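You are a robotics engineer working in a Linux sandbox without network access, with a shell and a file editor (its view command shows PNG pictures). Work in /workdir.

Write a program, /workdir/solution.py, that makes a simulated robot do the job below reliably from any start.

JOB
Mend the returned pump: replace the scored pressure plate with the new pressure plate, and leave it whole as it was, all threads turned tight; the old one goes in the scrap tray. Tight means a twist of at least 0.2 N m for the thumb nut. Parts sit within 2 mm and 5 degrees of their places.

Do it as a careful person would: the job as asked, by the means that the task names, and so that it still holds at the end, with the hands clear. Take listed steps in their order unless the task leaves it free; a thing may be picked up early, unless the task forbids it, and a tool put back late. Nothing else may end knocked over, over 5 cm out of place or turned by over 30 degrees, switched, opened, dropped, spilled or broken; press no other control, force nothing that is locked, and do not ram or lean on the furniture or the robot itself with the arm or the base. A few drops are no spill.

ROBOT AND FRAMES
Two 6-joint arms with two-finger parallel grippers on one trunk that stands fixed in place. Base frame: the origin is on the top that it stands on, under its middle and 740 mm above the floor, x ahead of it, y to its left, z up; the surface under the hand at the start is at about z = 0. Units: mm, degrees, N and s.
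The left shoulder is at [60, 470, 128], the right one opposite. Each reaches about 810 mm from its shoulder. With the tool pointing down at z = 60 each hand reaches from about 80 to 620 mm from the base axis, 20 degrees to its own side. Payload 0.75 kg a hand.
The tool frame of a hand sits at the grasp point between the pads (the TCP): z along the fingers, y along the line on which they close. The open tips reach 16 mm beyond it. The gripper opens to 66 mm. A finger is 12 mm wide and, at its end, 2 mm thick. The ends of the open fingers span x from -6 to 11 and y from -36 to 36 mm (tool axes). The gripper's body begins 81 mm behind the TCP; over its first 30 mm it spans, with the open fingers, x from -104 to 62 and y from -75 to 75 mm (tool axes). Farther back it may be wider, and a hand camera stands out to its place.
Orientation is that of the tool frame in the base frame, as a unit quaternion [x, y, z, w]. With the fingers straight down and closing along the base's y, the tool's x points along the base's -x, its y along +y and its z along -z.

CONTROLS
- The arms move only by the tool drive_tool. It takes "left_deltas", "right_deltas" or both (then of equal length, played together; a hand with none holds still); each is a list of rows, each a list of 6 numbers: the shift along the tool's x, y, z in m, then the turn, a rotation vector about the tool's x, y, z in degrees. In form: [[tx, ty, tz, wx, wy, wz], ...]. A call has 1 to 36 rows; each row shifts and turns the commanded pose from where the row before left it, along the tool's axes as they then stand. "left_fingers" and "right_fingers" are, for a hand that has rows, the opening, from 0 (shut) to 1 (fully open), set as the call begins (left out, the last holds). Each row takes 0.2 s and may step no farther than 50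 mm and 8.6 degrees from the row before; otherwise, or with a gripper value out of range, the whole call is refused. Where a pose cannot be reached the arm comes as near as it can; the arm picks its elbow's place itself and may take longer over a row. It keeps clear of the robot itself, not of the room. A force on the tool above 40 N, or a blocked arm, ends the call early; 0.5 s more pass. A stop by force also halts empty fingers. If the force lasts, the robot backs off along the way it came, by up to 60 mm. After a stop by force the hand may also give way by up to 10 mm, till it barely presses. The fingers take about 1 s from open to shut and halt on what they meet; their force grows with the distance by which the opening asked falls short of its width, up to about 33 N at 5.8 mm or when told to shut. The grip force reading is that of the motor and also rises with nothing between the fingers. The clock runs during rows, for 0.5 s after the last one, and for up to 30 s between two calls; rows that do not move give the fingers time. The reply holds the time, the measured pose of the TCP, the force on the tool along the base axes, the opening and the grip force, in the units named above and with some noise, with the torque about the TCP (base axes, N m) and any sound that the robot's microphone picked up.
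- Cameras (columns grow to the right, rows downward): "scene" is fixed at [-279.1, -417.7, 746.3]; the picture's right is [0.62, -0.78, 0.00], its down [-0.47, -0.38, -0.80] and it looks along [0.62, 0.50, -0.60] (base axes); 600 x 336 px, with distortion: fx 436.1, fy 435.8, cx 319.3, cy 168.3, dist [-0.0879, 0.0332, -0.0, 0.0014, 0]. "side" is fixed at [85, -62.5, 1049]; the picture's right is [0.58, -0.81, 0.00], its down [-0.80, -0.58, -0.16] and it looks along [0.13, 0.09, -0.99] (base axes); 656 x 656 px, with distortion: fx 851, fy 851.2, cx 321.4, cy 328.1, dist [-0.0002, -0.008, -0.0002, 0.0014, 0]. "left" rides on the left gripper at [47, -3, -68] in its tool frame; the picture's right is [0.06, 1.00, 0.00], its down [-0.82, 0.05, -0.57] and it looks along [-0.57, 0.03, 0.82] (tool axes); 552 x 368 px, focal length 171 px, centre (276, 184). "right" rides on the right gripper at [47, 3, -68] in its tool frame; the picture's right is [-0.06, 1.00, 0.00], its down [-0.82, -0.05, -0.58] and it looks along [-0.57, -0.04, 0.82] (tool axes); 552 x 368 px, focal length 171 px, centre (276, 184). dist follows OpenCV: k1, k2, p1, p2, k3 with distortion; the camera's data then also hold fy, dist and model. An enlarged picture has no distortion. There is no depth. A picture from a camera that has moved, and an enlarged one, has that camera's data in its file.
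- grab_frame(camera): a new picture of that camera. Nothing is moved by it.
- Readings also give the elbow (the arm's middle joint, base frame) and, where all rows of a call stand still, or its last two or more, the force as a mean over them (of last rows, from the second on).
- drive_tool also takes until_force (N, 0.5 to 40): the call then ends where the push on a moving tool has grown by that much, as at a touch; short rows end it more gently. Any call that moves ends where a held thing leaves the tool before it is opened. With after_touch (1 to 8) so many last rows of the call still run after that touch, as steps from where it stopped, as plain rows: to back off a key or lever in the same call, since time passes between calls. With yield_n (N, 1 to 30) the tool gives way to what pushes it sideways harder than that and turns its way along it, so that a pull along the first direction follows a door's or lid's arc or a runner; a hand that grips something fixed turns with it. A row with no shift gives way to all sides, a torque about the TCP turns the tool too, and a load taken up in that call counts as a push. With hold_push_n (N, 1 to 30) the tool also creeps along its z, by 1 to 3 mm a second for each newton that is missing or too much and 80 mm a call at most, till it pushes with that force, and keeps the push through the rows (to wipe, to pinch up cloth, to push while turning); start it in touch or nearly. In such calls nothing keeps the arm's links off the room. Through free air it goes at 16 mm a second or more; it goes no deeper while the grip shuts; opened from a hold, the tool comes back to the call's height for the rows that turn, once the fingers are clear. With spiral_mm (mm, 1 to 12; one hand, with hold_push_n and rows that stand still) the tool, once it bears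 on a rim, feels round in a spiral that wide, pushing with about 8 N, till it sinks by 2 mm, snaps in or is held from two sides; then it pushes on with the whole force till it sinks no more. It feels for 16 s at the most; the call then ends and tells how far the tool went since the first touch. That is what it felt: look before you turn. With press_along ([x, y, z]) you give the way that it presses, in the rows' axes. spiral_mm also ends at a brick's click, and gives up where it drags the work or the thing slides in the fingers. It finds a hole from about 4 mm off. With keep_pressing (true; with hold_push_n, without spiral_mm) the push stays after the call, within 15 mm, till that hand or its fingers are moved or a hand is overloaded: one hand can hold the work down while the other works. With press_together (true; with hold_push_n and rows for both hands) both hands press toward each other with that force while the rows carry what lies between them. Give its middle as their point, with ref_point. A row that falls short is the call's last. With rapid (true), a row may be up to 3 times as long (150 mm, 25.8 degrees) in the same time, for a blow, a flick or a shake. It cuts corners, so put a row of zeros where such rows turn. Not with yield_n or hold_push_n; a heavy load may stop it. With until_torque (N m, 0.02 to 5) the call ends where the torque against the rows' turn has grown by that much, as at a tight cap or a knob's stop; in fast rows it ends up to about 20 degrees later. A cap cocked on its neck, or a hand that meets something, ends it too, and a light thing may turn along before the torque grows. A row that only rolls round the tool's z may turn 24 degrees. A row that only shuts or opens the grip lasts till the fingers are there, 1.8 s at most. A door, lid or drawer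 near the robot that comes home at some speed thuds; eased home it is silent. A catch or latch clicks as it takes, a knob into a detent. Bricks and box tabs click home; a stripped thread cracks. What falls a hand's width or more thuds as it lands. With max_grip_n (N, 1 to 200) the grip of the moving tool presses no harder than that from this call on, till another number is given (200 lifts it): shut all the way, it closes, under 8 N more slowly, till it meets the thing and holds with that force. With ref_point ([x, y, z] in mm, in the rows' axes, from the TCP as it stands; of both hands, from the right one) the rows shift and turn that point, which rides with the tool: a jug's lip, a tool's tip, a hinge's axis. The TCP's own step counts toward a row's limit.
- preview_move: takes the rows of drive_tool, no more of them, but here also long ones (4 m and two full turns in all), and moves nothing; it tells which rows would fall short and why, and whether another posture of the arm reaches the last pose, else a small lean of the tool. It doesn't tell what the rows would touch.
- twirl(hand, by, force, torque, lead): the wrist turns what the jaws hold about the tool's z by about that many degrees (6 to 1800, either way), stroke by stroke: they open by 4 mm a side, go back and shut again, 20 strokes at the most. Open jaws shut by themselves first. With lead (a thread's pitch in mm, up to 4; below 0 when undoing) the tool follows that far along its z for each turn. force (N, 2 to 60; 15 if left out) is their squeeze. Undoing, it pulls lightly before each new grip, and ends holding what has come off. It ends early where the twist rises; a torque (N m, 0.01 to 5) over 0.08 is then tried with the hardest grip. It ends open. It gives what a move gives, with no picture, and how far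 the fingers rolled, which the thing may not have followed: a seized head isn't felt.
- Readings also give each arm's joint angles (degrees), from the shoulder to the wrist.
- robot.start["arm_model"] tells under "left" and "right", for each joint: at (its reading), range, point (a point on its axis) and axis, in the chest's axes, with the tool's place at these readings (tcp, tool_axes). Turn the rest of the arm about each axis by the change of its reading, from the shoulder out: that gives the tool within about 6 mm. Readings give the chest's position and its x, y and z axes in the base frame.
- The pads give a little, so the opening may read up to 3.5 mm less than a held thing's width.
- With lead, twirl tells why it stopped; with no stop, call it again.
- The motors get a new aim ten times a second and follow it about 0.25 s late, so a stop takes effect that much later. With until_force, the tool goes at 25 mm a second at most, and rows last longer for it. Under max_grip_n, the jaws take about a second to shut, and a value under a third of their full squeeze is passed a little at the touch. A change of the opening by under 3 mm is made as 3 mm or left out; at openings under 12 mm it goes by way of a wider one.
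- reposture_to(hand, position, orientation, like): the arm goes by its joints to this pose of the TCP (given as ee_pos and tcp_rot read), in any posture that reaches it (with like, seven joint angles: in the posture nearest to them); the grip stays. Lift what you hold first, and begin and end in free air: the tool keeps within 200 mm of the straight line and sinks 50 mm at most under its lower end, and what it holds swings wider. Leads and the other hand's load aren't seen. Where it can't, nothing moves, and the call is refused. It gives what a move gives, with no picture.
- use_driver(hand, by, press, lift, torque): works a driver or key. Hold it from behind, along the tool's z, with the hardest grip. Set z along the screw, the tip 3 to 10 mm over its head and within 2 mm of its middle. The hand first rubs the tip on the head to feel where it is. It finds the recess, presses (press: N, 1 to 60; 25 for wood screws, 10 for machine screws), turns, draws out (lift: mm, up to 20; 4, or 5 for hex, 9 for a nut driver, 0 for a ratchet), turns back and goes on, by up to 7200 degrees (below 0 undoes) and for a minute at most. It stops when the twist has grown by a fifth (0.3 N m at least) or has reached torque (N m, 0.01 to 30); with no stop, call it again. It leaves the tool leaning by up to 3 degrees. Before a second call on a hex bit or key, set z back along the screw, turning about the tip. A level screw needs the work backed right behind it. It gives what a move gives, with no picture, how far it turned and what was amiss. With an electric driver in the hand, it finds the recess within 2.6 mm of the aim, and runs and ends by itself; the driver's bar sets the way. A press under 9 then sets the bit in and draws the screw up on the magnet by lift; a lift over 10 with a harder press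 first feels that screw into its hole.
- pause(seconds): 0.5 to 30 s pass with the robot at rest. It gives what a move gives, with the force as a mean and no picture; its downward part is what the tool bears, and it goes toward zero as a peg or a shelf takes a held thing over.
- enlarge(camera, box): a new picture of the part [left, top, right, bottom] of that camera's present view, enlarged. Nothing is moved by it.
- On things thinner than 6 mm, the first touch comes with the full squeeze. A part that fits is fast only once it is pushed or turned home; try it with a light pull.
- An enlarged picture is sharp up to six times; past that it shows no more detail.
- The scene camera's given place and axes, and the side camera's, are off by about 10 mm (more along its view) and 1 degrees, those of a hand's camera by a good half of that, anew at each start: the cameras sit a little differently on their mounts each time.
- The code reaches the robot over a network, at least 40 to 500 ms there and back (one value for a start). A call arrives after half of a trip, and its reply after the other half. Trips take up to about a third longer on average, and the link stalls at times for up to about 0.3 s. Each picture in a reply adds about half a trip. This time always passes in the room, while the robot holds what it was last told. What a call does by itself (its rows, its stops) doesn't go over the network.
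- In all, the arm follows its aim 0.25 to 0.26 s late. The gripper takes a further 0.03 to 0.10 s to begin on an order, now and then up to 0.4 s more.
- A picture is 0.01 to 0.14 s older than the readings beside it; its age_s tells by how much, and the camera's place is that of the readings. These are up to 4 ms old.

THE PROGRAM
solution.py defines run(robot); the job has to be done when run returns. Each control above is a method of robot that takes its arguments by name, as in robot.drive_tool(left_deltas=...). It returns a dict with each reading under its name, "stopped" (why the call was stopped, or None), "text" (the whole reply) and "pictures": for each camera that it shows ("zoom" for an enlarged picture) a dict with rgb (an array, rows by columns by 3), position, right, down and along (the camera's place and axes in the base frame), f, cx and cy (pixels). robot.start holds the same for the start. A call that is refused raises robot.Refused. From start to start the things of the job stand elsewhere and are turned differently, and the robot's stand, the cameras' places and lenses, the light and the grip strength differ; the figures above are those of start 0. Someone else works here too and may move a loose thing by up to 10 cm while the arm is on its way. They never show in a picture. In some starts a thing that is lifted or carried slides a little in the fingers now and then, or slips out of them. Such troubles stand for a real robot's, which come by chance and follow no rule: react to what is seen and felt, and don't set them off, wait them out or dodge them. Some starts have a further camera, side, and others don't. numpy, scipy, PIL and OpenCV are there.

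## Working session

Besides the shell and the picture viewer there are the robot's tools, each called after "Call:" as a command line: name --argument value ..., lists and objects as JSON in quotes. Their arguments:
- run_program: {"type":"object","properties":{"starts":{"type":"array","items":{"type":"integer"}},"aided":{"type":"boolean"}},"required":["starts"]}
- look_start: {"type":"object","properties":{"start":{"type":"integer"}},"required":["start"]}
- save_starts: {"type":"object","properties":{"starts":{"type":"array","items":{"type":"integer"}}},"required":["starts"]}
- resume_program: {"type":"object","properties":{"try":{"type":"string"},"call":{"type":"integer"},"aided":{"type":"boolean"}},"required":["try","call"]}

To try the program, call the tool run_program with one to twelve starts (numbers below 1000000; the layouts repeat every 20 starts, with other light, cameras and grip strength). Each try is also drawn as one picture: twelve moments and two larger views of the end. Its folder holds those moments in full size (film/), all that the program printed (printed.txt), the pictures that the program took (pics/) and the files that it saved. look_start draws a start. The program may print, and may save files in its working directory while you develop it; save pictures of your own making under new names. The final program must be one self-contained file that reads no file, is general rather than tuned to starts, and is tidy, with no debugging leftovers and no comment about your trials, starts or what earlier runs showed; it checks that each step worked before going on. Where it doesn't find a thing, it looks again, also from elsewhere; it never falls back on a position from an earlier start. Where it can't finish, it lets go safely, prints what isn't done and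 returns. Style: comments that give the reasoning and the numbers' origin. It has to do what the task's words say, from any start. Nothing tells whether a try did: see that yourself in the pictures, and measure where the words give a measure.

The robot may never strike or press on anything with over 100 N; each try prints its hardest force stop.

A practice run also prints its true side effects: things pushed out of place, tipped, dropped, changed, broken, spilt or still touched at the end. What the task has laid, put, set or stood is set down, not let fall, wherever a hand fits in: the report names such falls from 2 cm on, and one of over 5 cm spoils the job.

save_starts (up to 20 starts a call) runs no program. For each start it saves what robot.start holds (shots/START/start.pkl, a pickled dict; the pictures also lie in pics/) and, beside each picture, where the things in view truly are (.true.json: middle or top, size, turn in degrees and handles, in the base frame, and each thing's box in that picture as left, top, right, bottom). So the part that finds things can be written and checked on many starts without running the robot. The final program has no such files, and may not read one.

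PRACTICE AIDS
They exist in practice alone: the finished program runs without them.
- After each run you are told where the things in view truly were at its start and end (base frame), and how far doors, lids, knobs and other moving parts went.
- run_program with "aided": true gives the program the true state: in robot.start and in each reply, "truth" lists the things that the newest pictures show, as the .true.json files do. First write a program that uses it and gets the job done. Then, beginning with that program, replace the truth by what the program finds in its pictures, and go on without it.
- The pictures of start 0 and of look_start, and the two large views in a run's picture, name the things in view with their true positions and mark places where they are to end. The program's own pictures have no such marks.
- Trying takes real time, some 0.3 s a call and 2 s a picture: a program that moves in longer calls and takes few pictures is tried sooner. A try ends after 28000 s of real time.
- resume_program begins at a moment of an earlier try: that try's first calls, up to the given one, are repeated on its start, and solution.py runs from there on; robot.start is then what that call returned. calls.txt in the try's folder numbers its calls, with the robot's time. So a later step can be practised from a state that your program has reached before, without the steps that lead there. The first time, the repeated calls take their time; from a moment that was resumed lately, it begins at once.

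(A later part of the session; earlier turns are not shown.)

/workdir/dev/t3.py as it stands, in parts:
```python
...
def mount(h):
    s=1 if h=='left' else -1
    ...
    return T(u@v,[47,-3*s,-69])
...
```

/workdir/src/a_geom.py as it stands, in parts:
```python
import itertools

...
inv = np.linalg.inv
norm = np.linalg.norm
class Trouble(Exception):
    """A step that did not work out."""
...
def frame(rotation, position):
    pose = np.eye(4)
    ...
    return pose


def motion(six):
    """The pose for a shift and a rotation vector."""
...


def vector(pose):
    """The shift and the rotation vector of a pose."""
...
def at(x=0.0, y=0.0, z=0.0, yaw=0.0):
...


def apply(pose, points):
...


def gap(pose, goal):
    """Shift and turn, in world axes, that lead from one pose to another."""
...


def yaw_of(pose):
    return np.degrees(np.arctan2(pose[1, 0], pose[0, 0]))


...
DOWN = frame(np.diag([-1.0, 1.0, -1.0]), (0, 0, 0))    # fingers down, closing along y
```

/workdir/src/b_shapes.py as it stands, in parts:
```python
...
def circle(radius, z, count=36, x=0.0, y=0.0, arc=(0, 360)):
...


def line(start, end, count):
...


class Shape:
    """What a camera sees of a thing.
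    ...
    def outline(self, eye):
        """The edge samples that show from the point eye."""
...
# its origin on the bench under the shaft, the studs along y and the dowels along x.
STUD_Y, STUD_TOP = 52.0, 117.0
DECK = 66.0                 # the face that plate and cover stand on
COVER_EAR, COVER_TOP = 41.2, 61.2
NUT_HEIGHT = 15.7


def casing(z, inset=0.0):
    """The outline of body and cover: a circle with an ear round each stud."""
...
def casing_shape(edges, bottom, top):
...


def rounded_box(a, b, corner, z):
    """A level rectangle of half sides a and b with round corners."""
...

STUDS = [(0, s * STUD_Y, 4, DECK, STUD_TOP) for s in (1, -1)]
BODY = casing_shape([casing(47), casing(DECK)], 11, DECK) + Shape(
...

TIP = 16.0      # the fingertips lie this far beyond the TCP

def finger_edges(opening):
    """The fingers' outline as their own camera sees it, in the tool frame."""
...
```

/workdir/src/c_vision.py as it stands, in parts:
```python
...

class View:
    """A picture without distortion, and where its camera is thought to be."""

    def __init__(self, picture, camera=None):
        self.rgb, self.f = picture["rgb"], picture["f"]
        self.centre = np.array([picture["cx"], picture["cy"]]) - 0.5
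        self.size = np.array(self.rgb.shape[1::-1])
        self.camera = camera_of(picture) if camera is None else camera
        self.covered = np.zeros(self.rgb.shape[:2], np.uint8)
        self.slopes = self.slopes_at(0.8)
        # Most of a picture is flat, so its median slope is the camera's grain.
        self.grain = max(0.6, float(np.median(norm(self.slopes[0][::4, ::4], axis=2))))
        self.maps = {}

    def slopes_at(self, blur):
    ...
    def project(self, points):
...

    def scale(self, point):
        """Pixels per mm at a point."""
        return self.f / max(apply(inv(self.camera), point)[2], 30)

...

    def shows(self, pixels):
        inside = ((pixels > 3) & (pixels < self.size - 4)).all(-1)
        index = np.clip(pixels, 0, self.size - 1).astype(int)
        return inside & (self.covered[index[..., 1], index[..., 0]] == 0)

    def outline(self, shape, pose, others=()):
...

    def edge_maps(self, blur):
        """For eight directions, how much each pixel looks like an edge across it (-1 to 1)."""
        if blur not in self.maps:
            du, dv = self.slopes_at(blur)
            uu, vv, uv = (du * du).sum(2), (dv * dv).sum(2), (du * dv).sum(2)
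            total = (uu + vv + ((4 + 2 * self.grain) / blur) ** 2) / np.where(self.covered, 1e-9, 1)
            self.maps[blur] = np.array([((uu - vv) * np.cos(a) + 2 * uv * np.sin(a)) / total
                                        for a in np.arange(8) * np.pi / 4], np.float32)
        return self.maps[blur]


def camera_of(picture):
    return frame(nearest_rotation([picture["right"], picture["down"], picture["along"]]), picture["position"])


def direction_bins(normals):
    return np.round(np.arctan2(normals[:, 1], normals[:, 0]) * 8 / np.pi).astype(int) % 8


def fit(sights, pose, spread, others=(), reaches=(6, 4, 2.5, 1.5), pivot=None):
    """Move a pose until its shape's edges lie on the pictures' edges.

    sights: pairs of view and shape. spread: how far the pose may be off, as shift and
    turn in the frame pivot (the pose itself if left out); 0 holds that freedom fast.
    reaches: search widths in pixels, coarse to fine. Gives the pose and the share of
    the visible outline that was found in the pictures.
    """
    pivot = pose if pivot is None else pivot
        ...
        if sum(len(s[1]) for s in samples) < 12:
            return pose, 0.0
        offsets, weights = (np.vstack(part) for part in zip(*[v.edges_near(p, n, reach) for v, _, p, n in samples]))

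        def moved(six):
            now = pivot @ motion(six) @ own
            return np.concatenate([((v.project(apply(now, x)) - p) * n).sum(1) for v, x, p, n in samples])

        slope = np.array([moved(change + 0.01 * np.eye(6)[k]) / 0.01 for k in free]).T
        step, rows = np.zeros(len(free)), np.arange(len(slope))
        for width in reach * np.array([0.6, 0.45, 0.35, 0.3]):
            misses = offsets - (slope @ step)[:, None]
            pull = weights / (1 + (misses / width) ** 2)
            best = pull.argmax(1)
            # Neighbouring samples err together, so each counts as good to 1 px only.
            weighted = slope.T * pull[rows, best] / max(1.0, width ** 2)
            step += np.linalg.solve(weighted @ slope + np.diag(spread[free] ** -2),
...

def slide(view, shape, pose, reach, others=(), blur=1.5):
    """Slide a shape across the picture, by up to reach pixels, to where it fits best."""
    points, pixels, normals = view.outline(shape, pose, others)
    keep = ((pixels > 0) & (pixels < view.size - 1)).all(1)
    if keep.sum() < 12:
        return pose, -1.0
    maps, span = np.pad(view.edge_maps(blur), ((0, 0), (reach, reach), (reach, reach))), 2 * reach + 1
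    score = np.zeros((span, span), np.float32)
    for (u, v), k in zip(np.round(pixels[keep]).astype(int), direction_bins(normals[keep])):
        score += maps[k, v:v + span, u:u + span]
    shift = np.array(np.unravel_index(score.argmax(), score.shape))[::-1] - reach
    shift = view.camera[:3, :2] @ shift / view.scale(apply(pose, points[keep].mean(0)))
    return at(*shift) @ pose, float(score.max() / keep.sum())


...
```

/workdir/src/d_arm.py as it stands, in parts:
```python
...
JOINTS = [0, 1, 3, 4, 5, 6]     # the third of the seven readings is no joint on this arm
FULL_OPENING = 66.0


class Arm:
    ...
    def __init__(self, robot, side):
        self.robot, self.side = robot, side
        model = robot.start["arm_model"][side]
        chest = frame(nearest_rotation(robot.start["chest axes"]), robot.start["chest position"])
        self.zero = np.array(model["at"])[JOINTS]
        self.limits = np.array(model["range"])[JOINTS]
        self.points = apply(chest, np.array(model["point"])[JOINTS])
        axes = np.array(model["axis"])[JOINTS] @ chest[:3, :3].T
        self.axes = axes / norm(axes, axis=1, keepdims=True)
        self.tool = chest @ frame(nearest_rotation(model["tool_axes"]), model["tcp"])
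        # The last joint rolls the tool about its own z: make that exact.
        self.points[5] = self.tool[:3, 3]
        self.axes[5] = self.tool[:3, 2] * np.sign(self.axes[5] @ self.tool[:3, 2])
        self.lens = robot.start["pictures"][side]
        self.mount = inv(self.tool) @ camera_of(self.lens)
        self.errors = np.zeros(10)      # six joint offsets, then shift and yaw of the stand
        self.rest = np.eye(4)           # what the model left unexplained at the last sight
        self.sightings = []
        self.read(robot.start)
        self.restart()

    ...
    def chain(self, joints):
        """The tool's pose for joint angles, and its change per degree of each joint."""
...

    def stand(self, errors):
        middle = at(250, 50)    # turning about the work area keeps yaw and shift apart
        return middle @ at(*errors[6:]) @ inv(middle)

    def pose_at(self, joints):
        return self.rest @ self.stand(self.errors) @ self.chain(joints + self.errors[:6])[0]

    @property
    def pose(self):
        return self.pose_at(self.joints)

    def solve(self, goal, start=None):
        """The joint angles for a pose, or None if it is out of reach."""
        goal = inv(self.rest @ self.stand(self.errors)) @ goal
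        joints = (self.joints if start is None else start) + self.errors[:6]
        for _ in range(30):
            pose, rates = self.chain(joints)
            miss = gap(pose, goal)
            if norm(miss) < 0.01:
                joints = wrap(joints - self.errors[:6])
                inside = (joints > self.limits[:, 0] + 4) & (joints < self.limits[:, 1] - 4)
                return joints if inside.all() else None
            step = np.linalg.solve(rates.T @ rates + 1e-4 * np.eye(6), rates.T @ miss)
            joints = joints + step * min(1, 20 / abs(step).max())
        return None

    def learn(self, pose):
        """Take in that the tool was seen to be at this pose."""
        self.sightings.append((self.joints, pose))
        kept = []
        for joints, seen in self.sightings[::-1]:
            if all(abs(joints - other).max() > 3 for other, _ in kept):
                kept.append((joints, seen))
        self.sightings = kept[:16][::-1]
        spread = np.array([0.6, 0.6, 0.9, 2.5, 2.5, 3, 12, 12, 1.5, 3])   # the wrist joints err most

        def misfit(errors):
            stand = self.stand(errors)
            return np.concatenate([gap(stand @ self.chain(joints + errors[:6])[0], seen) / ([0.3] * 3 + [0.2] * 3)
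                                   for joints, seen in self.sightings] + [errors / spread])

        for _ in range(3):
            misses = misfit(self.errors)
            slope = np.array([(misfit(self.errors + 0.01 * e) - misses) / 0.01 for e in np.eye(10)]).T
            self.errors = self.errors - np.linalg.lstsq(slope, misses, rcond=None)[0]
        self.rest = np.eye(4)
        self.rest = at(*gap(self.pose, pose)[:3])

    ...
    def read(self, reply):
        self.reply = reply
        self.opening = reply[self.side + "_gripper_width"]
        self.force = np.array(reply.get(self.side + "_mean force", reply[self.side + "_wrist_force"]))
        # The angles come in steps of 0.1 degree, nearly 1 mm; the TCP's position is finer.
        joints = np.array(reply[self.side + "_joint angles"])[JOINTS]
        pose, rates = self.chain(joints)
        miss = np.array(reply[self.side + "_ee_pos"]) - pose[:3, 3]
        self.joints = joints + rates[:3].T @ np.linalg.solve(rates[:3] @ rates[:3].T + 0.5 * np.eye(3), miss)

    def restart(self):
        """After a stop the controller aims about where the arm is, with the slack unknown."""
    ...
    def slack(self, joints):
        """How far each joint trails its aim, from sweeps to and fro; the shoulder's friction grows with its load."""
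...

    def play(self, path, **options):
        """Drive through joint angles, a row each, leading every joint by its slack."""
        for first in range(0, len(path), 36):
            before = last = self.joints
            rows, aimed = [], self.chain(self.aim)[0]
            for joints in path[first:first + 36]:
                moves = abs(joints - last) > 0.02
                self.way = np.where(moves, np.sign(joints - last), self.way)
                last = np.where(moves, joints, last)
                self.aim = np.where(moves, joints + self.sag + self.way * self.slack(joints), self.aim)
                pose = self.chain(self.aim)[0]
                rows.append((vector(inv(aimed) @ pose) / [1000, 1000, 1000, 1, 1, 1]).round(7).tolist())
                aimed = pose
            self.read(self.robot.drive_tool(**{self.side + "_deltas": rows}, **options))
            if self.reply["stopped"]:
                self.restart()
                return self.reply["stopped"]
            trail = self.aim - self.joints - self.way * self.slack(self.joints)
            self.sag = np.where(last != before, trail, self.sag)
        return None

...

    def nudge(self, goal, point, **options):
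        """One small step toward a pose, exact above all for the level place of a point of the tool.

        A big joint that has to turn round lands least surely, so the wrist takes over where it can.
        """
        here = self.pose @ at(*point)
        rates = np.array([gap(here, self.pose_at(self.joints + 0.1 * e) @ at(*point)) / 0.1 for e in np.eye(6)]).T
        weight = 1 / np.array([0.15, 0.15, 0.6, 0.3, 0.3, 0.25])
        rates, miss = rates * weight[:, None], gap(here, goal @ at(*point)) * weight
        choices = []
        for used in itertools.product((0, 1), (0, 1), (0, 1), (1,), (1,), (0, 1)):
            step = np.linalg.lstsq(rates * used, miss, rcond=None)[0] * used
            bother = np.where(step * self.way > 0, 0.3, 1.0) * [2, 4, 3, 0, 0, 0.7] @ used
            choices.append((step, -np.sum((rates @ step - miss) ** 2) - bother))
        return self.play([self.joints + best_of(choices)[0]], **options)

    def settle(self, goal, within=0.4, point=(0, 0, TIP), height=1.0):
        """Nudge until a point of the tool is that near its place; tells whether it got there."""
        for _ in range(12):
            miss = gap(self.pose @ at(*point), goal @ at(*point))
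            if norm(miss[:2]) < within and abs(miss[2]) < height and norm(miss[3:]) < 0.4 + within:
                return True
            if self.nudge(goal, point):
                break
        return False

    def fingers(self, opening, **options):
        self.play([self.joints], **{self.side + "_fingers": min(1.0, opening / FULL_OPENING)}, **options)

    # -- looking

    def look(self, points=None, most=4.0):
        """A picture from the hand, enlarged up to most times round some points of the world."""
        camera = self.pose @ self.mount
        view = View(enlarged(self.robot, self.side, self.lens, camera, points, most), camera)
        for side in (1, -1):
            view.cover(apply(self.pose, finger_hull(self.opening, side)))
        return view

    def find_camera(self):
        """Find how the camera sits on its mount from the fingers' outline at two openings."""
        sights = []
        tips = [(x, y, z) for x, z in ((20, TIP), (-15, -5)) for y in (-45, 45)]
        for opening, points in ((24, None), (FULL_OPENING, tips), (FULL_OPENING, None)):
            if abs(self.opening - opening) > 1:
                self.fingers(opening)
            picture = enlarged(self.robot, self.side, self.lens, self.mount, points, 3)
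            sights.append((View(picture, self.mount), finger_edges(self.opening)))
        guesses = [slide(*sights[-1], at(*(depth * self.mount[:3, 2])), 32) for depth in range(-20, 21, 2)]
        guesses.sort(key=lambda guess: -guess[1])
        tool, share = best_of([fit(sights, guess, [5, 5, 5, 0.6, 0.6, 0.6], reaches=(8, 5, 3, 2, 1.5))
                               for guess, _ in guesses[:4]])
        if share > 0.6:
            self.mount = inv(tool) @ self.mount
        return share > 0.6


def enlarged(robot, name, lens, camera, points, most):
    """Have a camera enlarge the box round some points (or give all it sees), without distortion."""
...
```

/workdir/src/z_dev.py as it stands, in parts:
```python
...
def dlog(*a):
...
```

View /workdir/dev/m1.png

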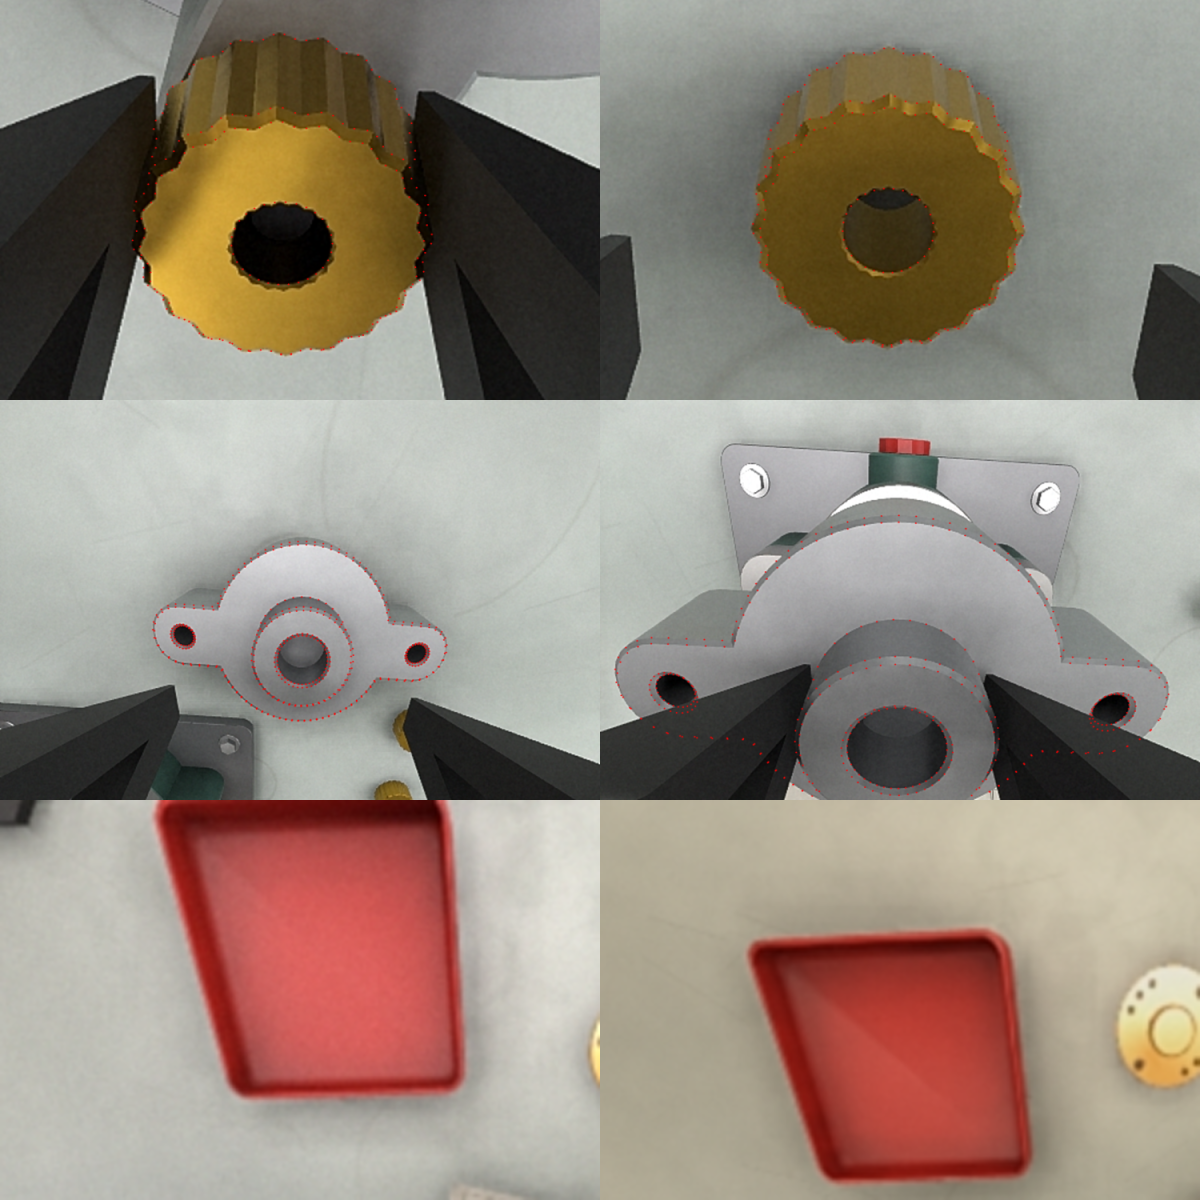

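```bash
cd /workdir && python3 - <<'EOF'
p='src/b_shapes.py'; s=open(p).read()
s=s.replace('''STUD_Y, STUD_TOP = 52.0, 117.0
DECK = 66.0                 # the face that plate and cover stand on
COVER_EAR, COVER_TOP = 41.2, 61.2
NUT_HEIGHT = 15.7
''','''STUD_Y, STUD_TOP = 52.0, 118.3
DECK, DOWEL_TOP = 66.0, 73.5            # plate and cover stand on the deck
COVER_EAR, COVER_TOP = 41.2, 61.2
PLATE_FACE, PLATE_TOP = 9.0, 30.4
SPRING_HEIGHT = 14.2
''')
a=s.index("STUDS = [("); b=s.index("TIP = 16.0")
s=s[:a]+'''def knurl(outer, inner, z):
    """The zigzag rim of a thumb nut, which has 20 flutes."""
    corners = [apply(at(z=z, yaw=9 * k), (inner if k % 2 else outer, 0, 0)) for k in range(41)]
    return np.vstack([line(a, b, 2) for a, b in zip(corners, corners[1:])])


STUDS = [(0, s * STUD_Y, 3.85, DECK, STUD_TOP) for s in (1, -1)]
PORTS = [(s * 45, 0, 15, 15, 42) for s in (1, -1)]      # there is one, on either side
BODY = casing_shape([casing(47), casing(DECK)], 11, DECK) + Shape(
    [rounded_box(47.5, 84.5, 7.8, 10.7)] + [circle(6.63, 11.7, 16, x, y) for x in (34, -34) for y in (70, -70)],
    STUDS, STUDS + PORTS)       # with the foot and its bolts' washers
COVER_BOSS = Shape([circle(20, COVER_EAR), circle(20, COVER_TOP - 1, 48), circle(19, COVER_TOP, 48),
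                    circle(9.9, COVER_TOP - 1)], [(0, 0, 20, COVER_EAR, COVER_TOP - 1)],
                   [(0, 0, 38, 0, COVER_EAR), (0, 0, 20, COVER_EAR, COVER_TOP - 1)])
COVER_CORE = COVER_BOSS + Shape([circle(39, COVER_EAR - 1, 60), circle(38, COVER_EAR, 60)])
COVER = COVER_BOSS + casing_shape([casing(COVER_EAR - 1), casing(COVER_EAR, 1)] + [
    circle(4.36, COVER_EAR - 1.1, 24, y=y) for y in (STUD_Y, -STUD_Y)], 0, COVER_EAR - 1)
NUT_BORE = Shape([circle(4.31, 15.4, 30)], [], [(0, 0, 12.4, 0.8, 15.2)])
NUT_CORE = NUT_BORE + Shape([circle(12.6, 0.8), circle(12.6, 15), circle(11.9, 15.9)])
NUT = NUT_BORE + Shape([knurl(13, 12.23, 0.8), knurl(13, 12.23, 15), knurl(12.22, 11.5, 15.9)])
RING = Shape([circle(r, z, 48) for r, z in ((20, 0.8), (20, 7.2), (19.2, 8), (13.2, 8), (12.4, 7.2), (12.4, 0.8))],
             [], [(0, 0, 20, 0.8, 7.2, 12.4)])
SPRING = Shape([circle(r, z, 48) for r in (17, 14.2) for z in (1.8, 12.3)],
               [(0, 0, 17, 1.8, 12.3)], [(0, 0, 17, 1.8, 12.3, 14.2)])
PLATE_BOSS = (0, 0, 12, PLATE_FACE, PLATE_TOP - 1.5)
PLATE_CORE = Shape([circle(29, 0.3, 72), circle(29, PLATE_FACE, 72), circle(12, PLATE_FACE),
                    circle(12, PLATE_TOP - 1.5), circle(10.5, PLATE_TOP)],
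                   [PLATE_BOSS], [PLATE_BOSS, (0, 0, 29, 0, PLATE_FACE)])
PLATE = PLATE_CORE + Shape([circle(radius, PLATE_FACE, 16, *apply(at(yaw=angle + half), (23.55, 0, 0))[:2])
                            for radius, angle in ((2.97, 0), (1.92, 70), (1.92, 90), (1.92, 110))
                            for half in (0, 180)])      # two dowel holes and six oil holes
TRAY_FLOOR, TRAY_RIM = 4.0, 28.0
TRAY = Shape([rounded_box(65, 60, 9, TRAY_RIM)])

'''+s[b:]
s+='''

def hand_points(opening):
    """Points all over the underside of the hand: fingers, rail, motor and camera."""
    fingers = [(x, side * (opening / 2 + y), z) for side in (1, -1) for xs, y, z in (
        ((-6, 11), 2, TIP), ((-12, 14), 13, -10), ((-20, 0, 18), 24, -33), ((-28, -5, 19), 42, -45)) for x in xs]
    blocks = [(x, y, z) for x0, x1, half, z in ((-45, 45, 77, -78), (-130, -45, 35, -78), (35, 75, 22, -52))
              for x in np.linspace(x0, x1, 7) for y in np.linspace(-half, half, int(half / 7))]
    return np.array(fingers + blocks)
'''
open(p,'w').write(s)

p='src/c_vision.py'; s=open(p).read()
s=s.replace('''    def __init__(self, picture, camera=None):
        self.rgb, self.f = picture["rgb"], picture["f"]''','''    def __init__(self, picture, camera, white):
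        self.rgb, self.f, self.camera = picture["rgb"], picture["f"], camera''')
s=s.replace('''        self.camera = camera_of(picture) if camera is None else camera
''','')
s=s.replace('''        self.maps = {}
''','''        self.rough = np.hypot(*(norm(slope, axis=2) for slope in self.slopes_at(1.2))) > 3 + 1.5 * self.grain
        # Colours are log ratios against the pale bench, which takes out exposure and cast.
        red, green, blue = np.log((cv2.blur(self.rgb, (3, 3)) + 8.0) / (white + 8.0)).transpose(2, 0, 1)
        self.tints = (red + green + blue) / 3, red - green, green - blue
''')
s=s.replace('''    def scale(self, point):''','''    def ground(self, pixels, z):
        """Where the rays through some pixels meet the level z."""
        flat = (pixels - self.centre) / self.f
        rays = flat @ self.camera[:3, :2].T + self.camera[:3, 2]
        return self.camera[:3, 3] + rays * abs((z - self.camera[2, 3]) / (rays[..., 2:] + 1e-9))

    def scale(self, point):''')
s=s.replace('''    def shows(self, pixels):
        inside = ((pixels > 3) & (pixels < self.size - 4)).all(-1)
        index = np.clip(pixels, 0, self.size - 1).astype(int)
        return inside & (self.covered[index[..., 1], index[..., 0]] == 0)
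''','''    def sample(self, image, pixels):
        index = np.clip(pixels + 0.5, 0, self.size - 1).astype(int)
        return image[index[..., 1], index[..., 0]]

    def shows(self, pixels):
        return ((pixels > 3) & (pixels < self.size - 4)).all(-1) & (self.sample(self.covered, pixels) == 0)
''')
a=s.index("    def edge_maps("); b=s.index("def camera_of")
s=s[:a]+'''    @functools.cached_property
    def edge_maps(self):
        """For eight directions, how much each pixel looks like an edge across it (-1 to 1)."""
        du, dv = self.slopes_at(1.5)
        uu, vv, uv = (du * du).sum(2), (dv * dv).sum(2), (du * dv).sum(2)
        gain = (self.covered == 0) / (uu + vv + (3 + 1.3 * self.grain) ** 2)
        return np.array([np.pad(((uu - vv) * np.cos(a) + 2 * uv * np.sin(a)) * gain, MAX_SLIDE)
                         for a in np.arange(8) * np.pi / 4], np.float32)


'''+s[b:]
s=s.replace('''
class View:''','''
MAX_SLIDE = 80      # pixels


class View:''',1)
a=s.index("def direction_bins"); b=s.index("def fit(")
s=s[:a]+s[b:]
a=s.index("def slide(")
s=s[:a]+'''def slide(view, shape, pose, reach, others=()):
    """Slide a shape level, by up to reach mm, to where it fits the picture best."""
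    points, pixels, normals = view.outline(shape, pose, others)
    keep = ((pixels > 0) & (pixels < view.size - 1)).all(1)
    if keep.sum() < 12:
        return pose, -1.0
    middle = apply(pose, points[keep].mean(0))
    reach = min(int(reach * view.scale(middle)), MAX_SLIDE)
    span = 2 * reach + 1
    directions = np.round(np.arctan2(normals[keep, 1], normals[keep, 0]) * 8 / np.pi).astype(int) % 8
    score = np.zeros((span, span), np.float32)
    for (u, v), k in zip(np.round(pixels[keep]).astype(int) + MAX_SLIDE - reach, directions):
        score += view.edge_maps[k, v:v + span, u:u + span]
    shift = np.array(np.unravel_index(score.argmax(), score.shape))[::-1] - reach
    return at(*(view.ground(view.project(middle) + shift, middle[2]) - middle)) @ pose, float(score.max() / len(keep))


def best_of(results):
    return max(results, key=lambda result: result[1], default=(None, 0.0))


def leading(results, count, apart=0.0):
    """The poses with the best scores, no two of them nearer than apart."""
    kept = []
    for pose, _ in sorted(results, key=lambda result: -result[1]):
        if len(kept) < count and all(norm(pose[:3, 3] - other[:3, 3]) >= apart for other in kept):
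            kept.append(pose)
    return kept
'''
open(p,'w').write(s)
p='src/a_geom.py'; s=open(p).read().replace("import itertools","import functools\nimport itertools")
s=s.replace('''def yaw_of(pose):''','''def moved(pose, six):
    """The pose after such a shift and turn."""
    return frame(motion(six)[:3, :3] @ pose[:3, :3], pose[:3, 3] + six[:3])


def apart(pose, other):
    """The level distance between two poses."""
    return norm(pose[:2, 3] - other[:2, 3])


def yaw_of(pose):''')
open(p,'w').write(s)
p='src/c_vision.py'; s=open(p).read()
s=s.replace("def moved(six):","def shifts(six):").replace("moved(change","shifts(change").replace("count, apart=0.0","count, spacing=0.0").replace("nearer than apart","nearer than spacing").replace(">= apart for",">= spacing for")
open(p,'w').write(s)
EOF
cat > src/d_parts.py <<'EOF'


# ---------------------------------------------------------------- the loose things
# Colour tests take a pixel's lightness, redness and yellowness (View.tints).

def brass(light, red, yellow):
    return (yellow > 0.5) | (light > -0.3) & (yellow > 0.15) | (light > 0.1)    # it may glare white


def burnt(light, red, yellow):
    return (light < -0.5) & (red > 0.1) & (red < 0.7) & (yellow < 0.6)


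def blued(light, red, yellow):
    return (light < -0.4) & (yellow < -0.15)


def pale(light, red, yellow):
    return (light > -0.9) & (abs(red) < 0.2) & (abs(yellow) < 0.25)


def scarlet(light, red, yellow):
    return (red > 0.5) & (yellow < 0.4)


@dataclasses.dataclass(eq=False)
class Part:
    """A loose thing. Its frame has the origin in the middle of its foot."""
    name: str
    shape: Shape
    core: Shape             # the edges that look the same however it is turned
    period: float           # the turn after which it looks the same; 0 if it is round
    colour: object
    face: np.ndarray        # where that colour shows
    radius: float
    height: float
    width: float = 0.0      # where the fingers take it
    grip: float = 0.0       # the fingertips' height over its foot
    seat: np.ndarray = None     # its place in the pump's frame
    entry: float = 0.0      # the height at which its foot meets the stud, boss or dowels
    pose: np.ndarray = None     # where it was last seen
    fitted: bool = False

    def box(self, pose, margin):
        reach = self.radius + margin
        return apply(pose, np.vstack([circle(reach, z, 12)[:, :3] for z in (0, self.height)]))

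    def grasp(self, pose, yaw):
        """The tool's pose for taking it from above with the hand at that yaw."""
        return pose @ at(z=self.grip + TIP, yaw=yaw - yaw_of(pose)) @ DOWN

    def turned(self, pose):
        """The turns of a pose that a search has to try."""
        angular = self.period and self.core is self.shape
        return [pose @ at(yaw=yaw) for yaw in np.arange(0, self.period, 7.5)] if angular else [pose]

    def locate(self, view, guesses, reach, others=(), tilt=1.0, tries=3):
        """Its pose within reach mm of one of the guesses, and how well that fits."""
        slid = [slide(view, self.core, pose, reach, others) for guess in guesses for pose in self.turned(guess)]
        spread, results = [3, 3, 3, tilt, tilt, 3 * bool(self.period)], []
        for pose in leading(slid, tries, reach / 6):
            pose, _ = fit([(view, self.core)], pose, spread, others, (4, 3))
            if self.core is not self.shape:
                pose, _ = best_of([slide(view, self.shape, pose @ at(yaw=yaw), 0, others)
                                   for yaw in np.arange(-self.period / 2, self.period / 2, 2)])
            pose, share = fit([(view, self.shape)], pose, spread, others, (3, 2, 1.5))
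            _, pixels, _ = view.outline(Shape([self.face], [], self.shape.solids), pose, others)
            pixels = pixels[view.shows(pixels)]
            if len(pixels) > 8 and view.sample(self.colour(*view.tints), pixels).mean() > 0.5:
                results.append((pose, share))
        return best_of(results)

    def search(self, view, z, allowed):
        """Its likeliest pose anywhere in a picture, with its foot at the level z."""
        marks = view.rough & ndimage.binary_dilation(self.colour(*view.tints)) & (view.covered == 0)
        spots = view.ground(np.argwhere(marks)[:, ::-1], z + self.height / 2)
        cells, counts = np.unique(np.round(spots[:, :2] / 40) * 40, axis=0, return_counts=True)
        guesses = [at(x, y, z) for x, y in cells[counts > 8] if -50 < x < 550 and abs(y) < 550]
        slid = [slide(view, self.core, pose, max(30, self.radius * 0.8))
                for guess in guesses for pose in self.turned(guess)[::2]]
        found = leading([result for result in slid if allowed(result[0])], 3, self.radius / 2)
        return best_of([self.locate(view, [at(z=dz) @ pose for dz in (-8, 0, 8)], 10, tries=1) for pose in found])


def make_nut(side):
    return Part("thumb nut", NUT, NUT_CORE, 18, brass, circle(8.5, 15.9), radius=13, height=16, width=25.5, grip=3,
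                seat=at(0, side * STUD_Y, DECK + COVER_EAR), entry=STUD_TOP)


def make_plate(name, colour):
    return Part(name, PLATE, PLATE_CORE, 180, colour, circle(18, PLATE_FACE), radius=29, height=PLATE_TOP,
                width=24, grip=13, seat=at(z=DECK), entry=DOWEL_TOP)


def make_cover():
    return Part("cover", COVER, COVER_CORE, 180, pale, circle(30, COVER_EAR), radius=65, height=COVER_TOP,
                width=40, grip=COVER_EAR + 3, seat=at(z=DECK), entry=STUD_TOP)


def make_spring():
    return Part("plate spring", SPRING, SPRING, 0, blued, circle(15.6, 13), radius=17, height=SPRING_HEIGHT,
                width=34, grip=3.5, seat=at(z=DECK + PLATE_FACE), entry=DECK + PLATE_TOP)


def make_ring():
    return Part("backing ring", RING, RING, 0, pale, circle(16, 8), radius=20, height=8, width=40, grip=1.8,
                seat=at(z=DECK + PLATE_FACE + SPRING_HEIGHT), entry=DECK + PLATE_TOP)


def make_tray():
    return Part("scrap tray", TRAY, TRAY, 180, scarlet, circle(45, TRAY_RIM / 2), radius=85, height=TRAY_RIM)
EOF
git mv 2>/dev/null; mv src/d_arm.py src/e_arm.py
sed -i 's/^import functools/import dataclasses\nimport functools/' src/a_geom.py
python3 - <<'EOF'
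p='/workdir/src/e_arm.py'; s=open(p).read()
s=s.replace('''FULL_OPENING = 66.0
''','''FULL_OPENING = 66.0
ROLL_LIMIT = 165.0              # the wrist rolls 175 degrees either way
''')
s=s.replace('''        self.errors = np.zeros(10)      # six joint offsets, then shift and yaw of the stand
        self.rest = np.eye(4)           # what the model left unexplained at the last sight
''','''        colours = self.lens["rgb"].reshape(-1, 3)
        self.white = np.median(colours[colours[:, 1] >= np.percentile(colours[:, 1], 70)], axis=0)
        self.errors = np.zeros(10)      # six joint offsets, then shift and yaw of the stand
        self.remainder = np.zeros(6)    # what the model left unexplained at the last sight
''')
s=s.replace('''        return self.rest @ self.stand(self.errors) @ self.chain(joints + self.errors[:6])[0]
''','''        return moved(self.stand(self.errors) @ self.chain(joints + self.errors[:6])[0], self.remainder)
''')
s=s.replace('''    def solve(self, goal, start=None):''','''    @property
    def shoulder(self):
        return self.stand(self.errors) @ at(*self.points[1])

    def solve(self, goal, start=None):''')
s=s.replace("goal = inv(self.rest @ self.stand(self.errors)) @ goal","goal = inv(self.stand(self.errors)) @ moved(goal, -self.remainder)")
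s=s.replace("return joints if inside.all() else None","return joints if inside.all() and abs(joints[3]) < 90 else None")
s=s.replace('''    def learn(self, pose):''','''    def leaning(self, goal, start=None):
        """The joint angles for a pose, with the tool leaning outward if the arm is too short for it."""
        out = (goal[:2, 3] - self.shoulder[:2, 3]) / apart(goal, self.shoulder)
        for lean in range(0, 45, 4):
            joints = self.solve(moved(goal, np.r_[0, 0, 0, lean * out[1], -lean * out[0], 0]), start)
            if joints is not None and joints[2] > 15:       # a straight elbow has no grip on the radius
                return joints
        raise Trouble("a place is out of the %s arm's reach" % self.side)

    def yaw_for(self, place, roll):
        """The hand's yaw over a place when the wrist is at that roll."""
        out = place[:2, 3] - self.shoulder[:2, 3]
        yaw = np.degrees(np.arctan2(out[1], out[0]))
        return yaw + roll - self.leaning(at(*place[:3, 3], yaw) @ DOWN)[5]

    def learn(self, pose):''')
s=s.replace("2.5, 2.5, 3, 12, 12, 1.5, 3])","2.5, 2.5, 3, 40, 40, 1.5, 5])")
s=s.replace('''        self.rest = np.eye(4)
        self.rest = at(*gap(self.pose, pose)[:3])''','''        self.remainder = np.zeros(6)
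        self.remainder = gap(self.pose, pose)''')
s=s.replace('''        self.reply = reply
''','''        self.twist = reply[self.side + "_moment"][2]
''')
a=s.index("    def play(self"); b=s.index("    def nudge(")
s=s[:a]+'''    def drive(self, aims, **options):
        """Aim at some joint angles, a row each; tells whether until_torque ended that."""
        poses = [self.chain(aim)[0] for aim in [self.aim, *aims]]
        rows = [(vector(inv(a) @ b) / [1000, 1000, 1000, 1, 1, 1]).round(7).tolist() for a, b in zip(poses, poses[1:])]
        reply = self.robot.drive_tool(**{self.side + "_deltas": rows}, **options)
        self.read(reply)
        self.aim = aims[-1]
        if reply["stopped"]:
            self.restart()
            if "until_torque" not in options or "torque" not in reply["stopped"]:
                raise Trouble(reply["stopped"])
        return bool(reply["stopped"])

    def play(self, path, **options):
        """Drive through joint angles, leading every joint by its slack."""
        for first in range(0, len(path), 36):
            before = last = self.joints
            aims = [self.aim]
            for joints in path[first:first + 36]:
                moves = abs(joints - last) > 0.02
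                self.way = np.where(moves, np.sign(joints - last), self.way)
                last = np.where(moves, joints, last)
                aims.append(np.where(moves, joints + self.sag + self.way * self.slack(joints), aims[-1]))
            if self.drive(aims[1:], **options):
                return True
            trail = self.aim - self.joints - self.way * self.slack(self.joints)
            self.sag = np.clip(np.where(last != before, trail, self.sag), -MAX_SAG, MAX_SAG)
        return False

    def route(self, start, end, pace=24.0, straight=True):
        """Rows of joint angles at up to pace mm each, on a line or else joint by joint."""
        poses = [self.pose_at(joints) for joints in np.linspace(start, end, 9)]
        steps = np.array([gap(a, b) for a, b in zip(poses, poses[1:])]) * 8
        # Easing in and out makes the middle rows half as long again as the mean.
        count = int(1.5 * max(norm(steps[:, :3], axis=1).max() / pace, norm(steps[:, 3:], axis=1).max() / 7)) + 1
        shares = np.linspace(0, 1, count + 1)[1:]
        path = []
        for share in shares * shares * (3 - 2 * shares):
            joints = start + share * (end - start)
            exact = self.solve(moved(poses[0], share * gap(poses[0], poses[-1])), joints) if straight else None
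            path.append(joints if exact is None else exact)
        return path

    def go(self, goal, pace=24.0, straight=True):
        path = self.route(self.joints, self.leaning(goal), pace, straight)
        self.play(path + path[-1:] * (len(path) > 2))

'''+s[b:]
s=s.replace("def nudge(self, goal, point, **options):","def nudge(self, goal, point):")
s=s.replace("        return self.play([self.joints + best_of(choices)[0]], **options)","""        step = best_of(choices)[0]
        self.play([self.joints + step * min(1, 3 / max(abs(step).max(), 1e-6))])""")
a=s.index("    def settle("); b=s.index("    # -- looking")
s=s[:a]+'''    def settle(self, goal, within, point=(0, 0, TIP), height=1.0):
        """Nudge until a point of the tool is that near its place; tells whether it got there."""
        for attempt in range(14):
            miss = gap(self.pose @ at(*point), goal @ at(*point)) / (1 + attempt / 20)
            if norm(miss[:2]) < within and abs(miss[2]) < height and norm(miss[3:]) < 0.3 + within:
                return True
            self.nudge(goal, point)
            if norm(self.force) > 28:
                break
        return False

    def lower(self, goal):
        """Go straight down to a pose, or till something bears the hand; gives the height left.

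        Friction alone shows as some newtons, so a touch is a push together with a stall.
        """
        top = left = self.pose[2, 3] - goal[2, 3]
        sag = self.sag
        for _ in range(25):
            step = min(left, 3.0 if top - left < 8 or left < 12 else 7.0)
            self.go(at(z=left - step) @ goal, 4)
            before, left = left, self.pose[2, 3] - goal[2, 3]
            dlog('    lower', round(step, 1), gap(goal, self.pose), self.force)  #DEV
            if left < 0.5 or self.force[2] > (10 if before - left < 0.4 * step else 20):
                break
        self.relax(sag)
        return left

    def relax(self, sag):
        """Stop pressing: aim where the arm is, given its sag in free air."""
        self.sag, self.way = sag, np.zeros(6)
        self.drive(list(np.linspace(self.aim, self.joints + sag, 3)[1:]))

    def fingers(self, opening):
        self.drive([self.aim], **{self.side + "_fingers": min(1.0, opening / FULL_OPENING)})

    def roll(self, angle, opening, pace=23.0, **options):
        """Set the fingers, give them time, and roll the wrist alone to an angle."""
        count = int(abs(angle - self.joints[5]) / pace) + 1
        path = [np.r_[self.joints[:5], roll] for roll in np.linspace(self.joints[5], angle, count + 1)]
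        return self.play(path[:1] + path, **{self.side + "_fingers": opening / FULL_OPENING}, **options)

'''+s[b:]
s=s.replace('''ROLL_LIMIT = 165.0              # the wrist rolls 175 degrees either way
''','''ROLL_LIMIT = 165.0              # the wrist rolls 175 degrees either way
MAX_SAG = np.array([2, 8, 6, 3, 4, 0.5])    # trailing by more than this is no sag but an obstacle
''')
s=s.replace("view = View(enlarged(self.robot, self.side, self.lens, camera, points, most), camera)","view = self.picture(camera, points, most)")
a=s.index("    def find_camera(")
s=s[:a]+'''    def look_round(self):
        """A picture of all that shows above the fingers: 47 degrees to each side."""
        return self.look(apply(self.pose @ self.mount, [(-106, -107, 100), (106, 30, 100)]))

    def picture(self, camera, points, most):
        size = np.array(self.lens["rgb"].shape[1::-1])
        low, high = np.zeros(2), size
        if points is not None:
            local = apply(inv(camera), points)
            pixels = local[:, :2] / np.maximum(local[:, 2:], 10) * self.lens["f"] + [self.lens["cx"], self.lens["cy"]]
            low, high = np.clip(pixels.min(0), 0, size), np.clip(pixels.max(0), 0, size)
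        # Keep the picture's own shape exactly, so that the pixels stay square.
        unit = size // np.gcd(*size)
        span = np.minimum(np.ceil(max(((high - low) / unit).max(), size[0] / unit[0] / most)) * unit, size)
        corner = np.clip(np.round((low + high - span) / 2), 0, size - span)
        reply = self.robot.enlarge(camera=self.side, box=[int(value) for value in np.r_[corner, corner + span]])
        return View(reply["pictures"]["zoom"], camera, self.white)

    def find_camera(self):
        """Find how the camera sits on its mount from the fingers' outline at two openings."""
        sights = []
        tips = [(x, y, z) for x, z in ((20, TIP), (-15, -5)) for y in (-45, 45)]
        for opening, points in ((24, None), (FULL_OPENING, tips), (FULL_OPENING, None)):
            if abs(self.opening - opening) > 1:
                self.fingers(opening)
            sights.append((self.picture(self.mount, points, 3), finger_edges(self.opening)))
        guesses = [slide(*sights[-1], at(*(depth * self.mount[:3, 2])), 16) for depth in range(-24, 25, 2)]
        tool, share = best_of([fit(sights, guess, [5, 5, 5, 0.6, 0.6, 0.6], reaches=(8, 5, 3, 2, 1.5))
                               for guess in leading(guesses, 4)])
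        dlog('camera', self.side, round(share, 2), vector(tool))  #DEV
        if share > 0.6:
            self.mount = inv(tool) @ self.mount
        return share > 0.6
'''
s=s.replace('''        camera = self.pose @ self.mount
        view = self.picture(camera, points, most)''','''        view = self.picture(self.pose @ self.mount, points, most)''')
open(p,'w').write(s)
EOF
python3 -c "
import pickle
d=pickle.load(open('/workdir/runs/009_start2/calls.pkl','rb'))
for i in (21,22): print(d['calls'][i][0],[k for k in d['calls'][i][2]])
print(d['calls'][21][2]['text'][:900])"
```

```text
drive_tool ['stopped', 'text', 't', 'left_ee_pos', 'left_tcp_rot', 'left_wrist_force', 'left_mean force', 'left_moment', 'left_gripper_width', 'left_grip_force', 'left_joint angles', 'left_elbow', 'right_ee_pos', 'right_tcp_rot', 'right_wrist_force', 'right_mean force', 'right_moment', 'right_gripper_width', 'right_grip_force', 'right_joint angles', 'right_elbow', "left joints allow a turn about the tool's z of", 'chest position', 'chest axes', 'truth']
enlarge ['stopped', 'text', '3.34 times; it has an f, cx and cy of its own', 'truth']
t: 300.7
left_ee_pos: [311.3, 96.4, 107.9]
left_tcp_rot: [0.002, 1.0, -0.023, -0.008]
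left_wrist_force: [0.2, 1.3, 1.3]
left_mean force: [-0.9, 1.75, 0.31]
left_moment: [0.17, 0.02, -0.02]
left_gripper_width: 38.4
left_grip_force: 33.4
left_joint angles: [55.1, 19.5, 0.0, 86.6, 2.4, 72.3, 54.2]
left_elbow: [150.0, 342.0, 390.9]
right_ee_pos: [278.7, -402.5, 280.0]
right_tcp_rot: [-0.002, 1.0, 0.006, 0.002]
right_wrist_force: [0.7, -0.5, 1.2]
right_mean force: [0.04, 0.1, -0.14]
right_moment: [-0.02, 0.01, 0.0]
right_gripper_width: 66.0
right_grip_force: 0.1
right_joint angles: [16.7, -24.0, 0.0, 103.7, 0.6, 100.0, 16.5]
right_elbow: [-5.1, -489.0, 425.9]
left joints allow a turn about the tool's z of: [230.0, -120.0]
chest position: [0.0, 0.0, 127.9]
chest axes: [[1.0, 0.0, 0.0], [0.0, 1.0, 0.0], [0.0, 0.0, 1.0]]
```

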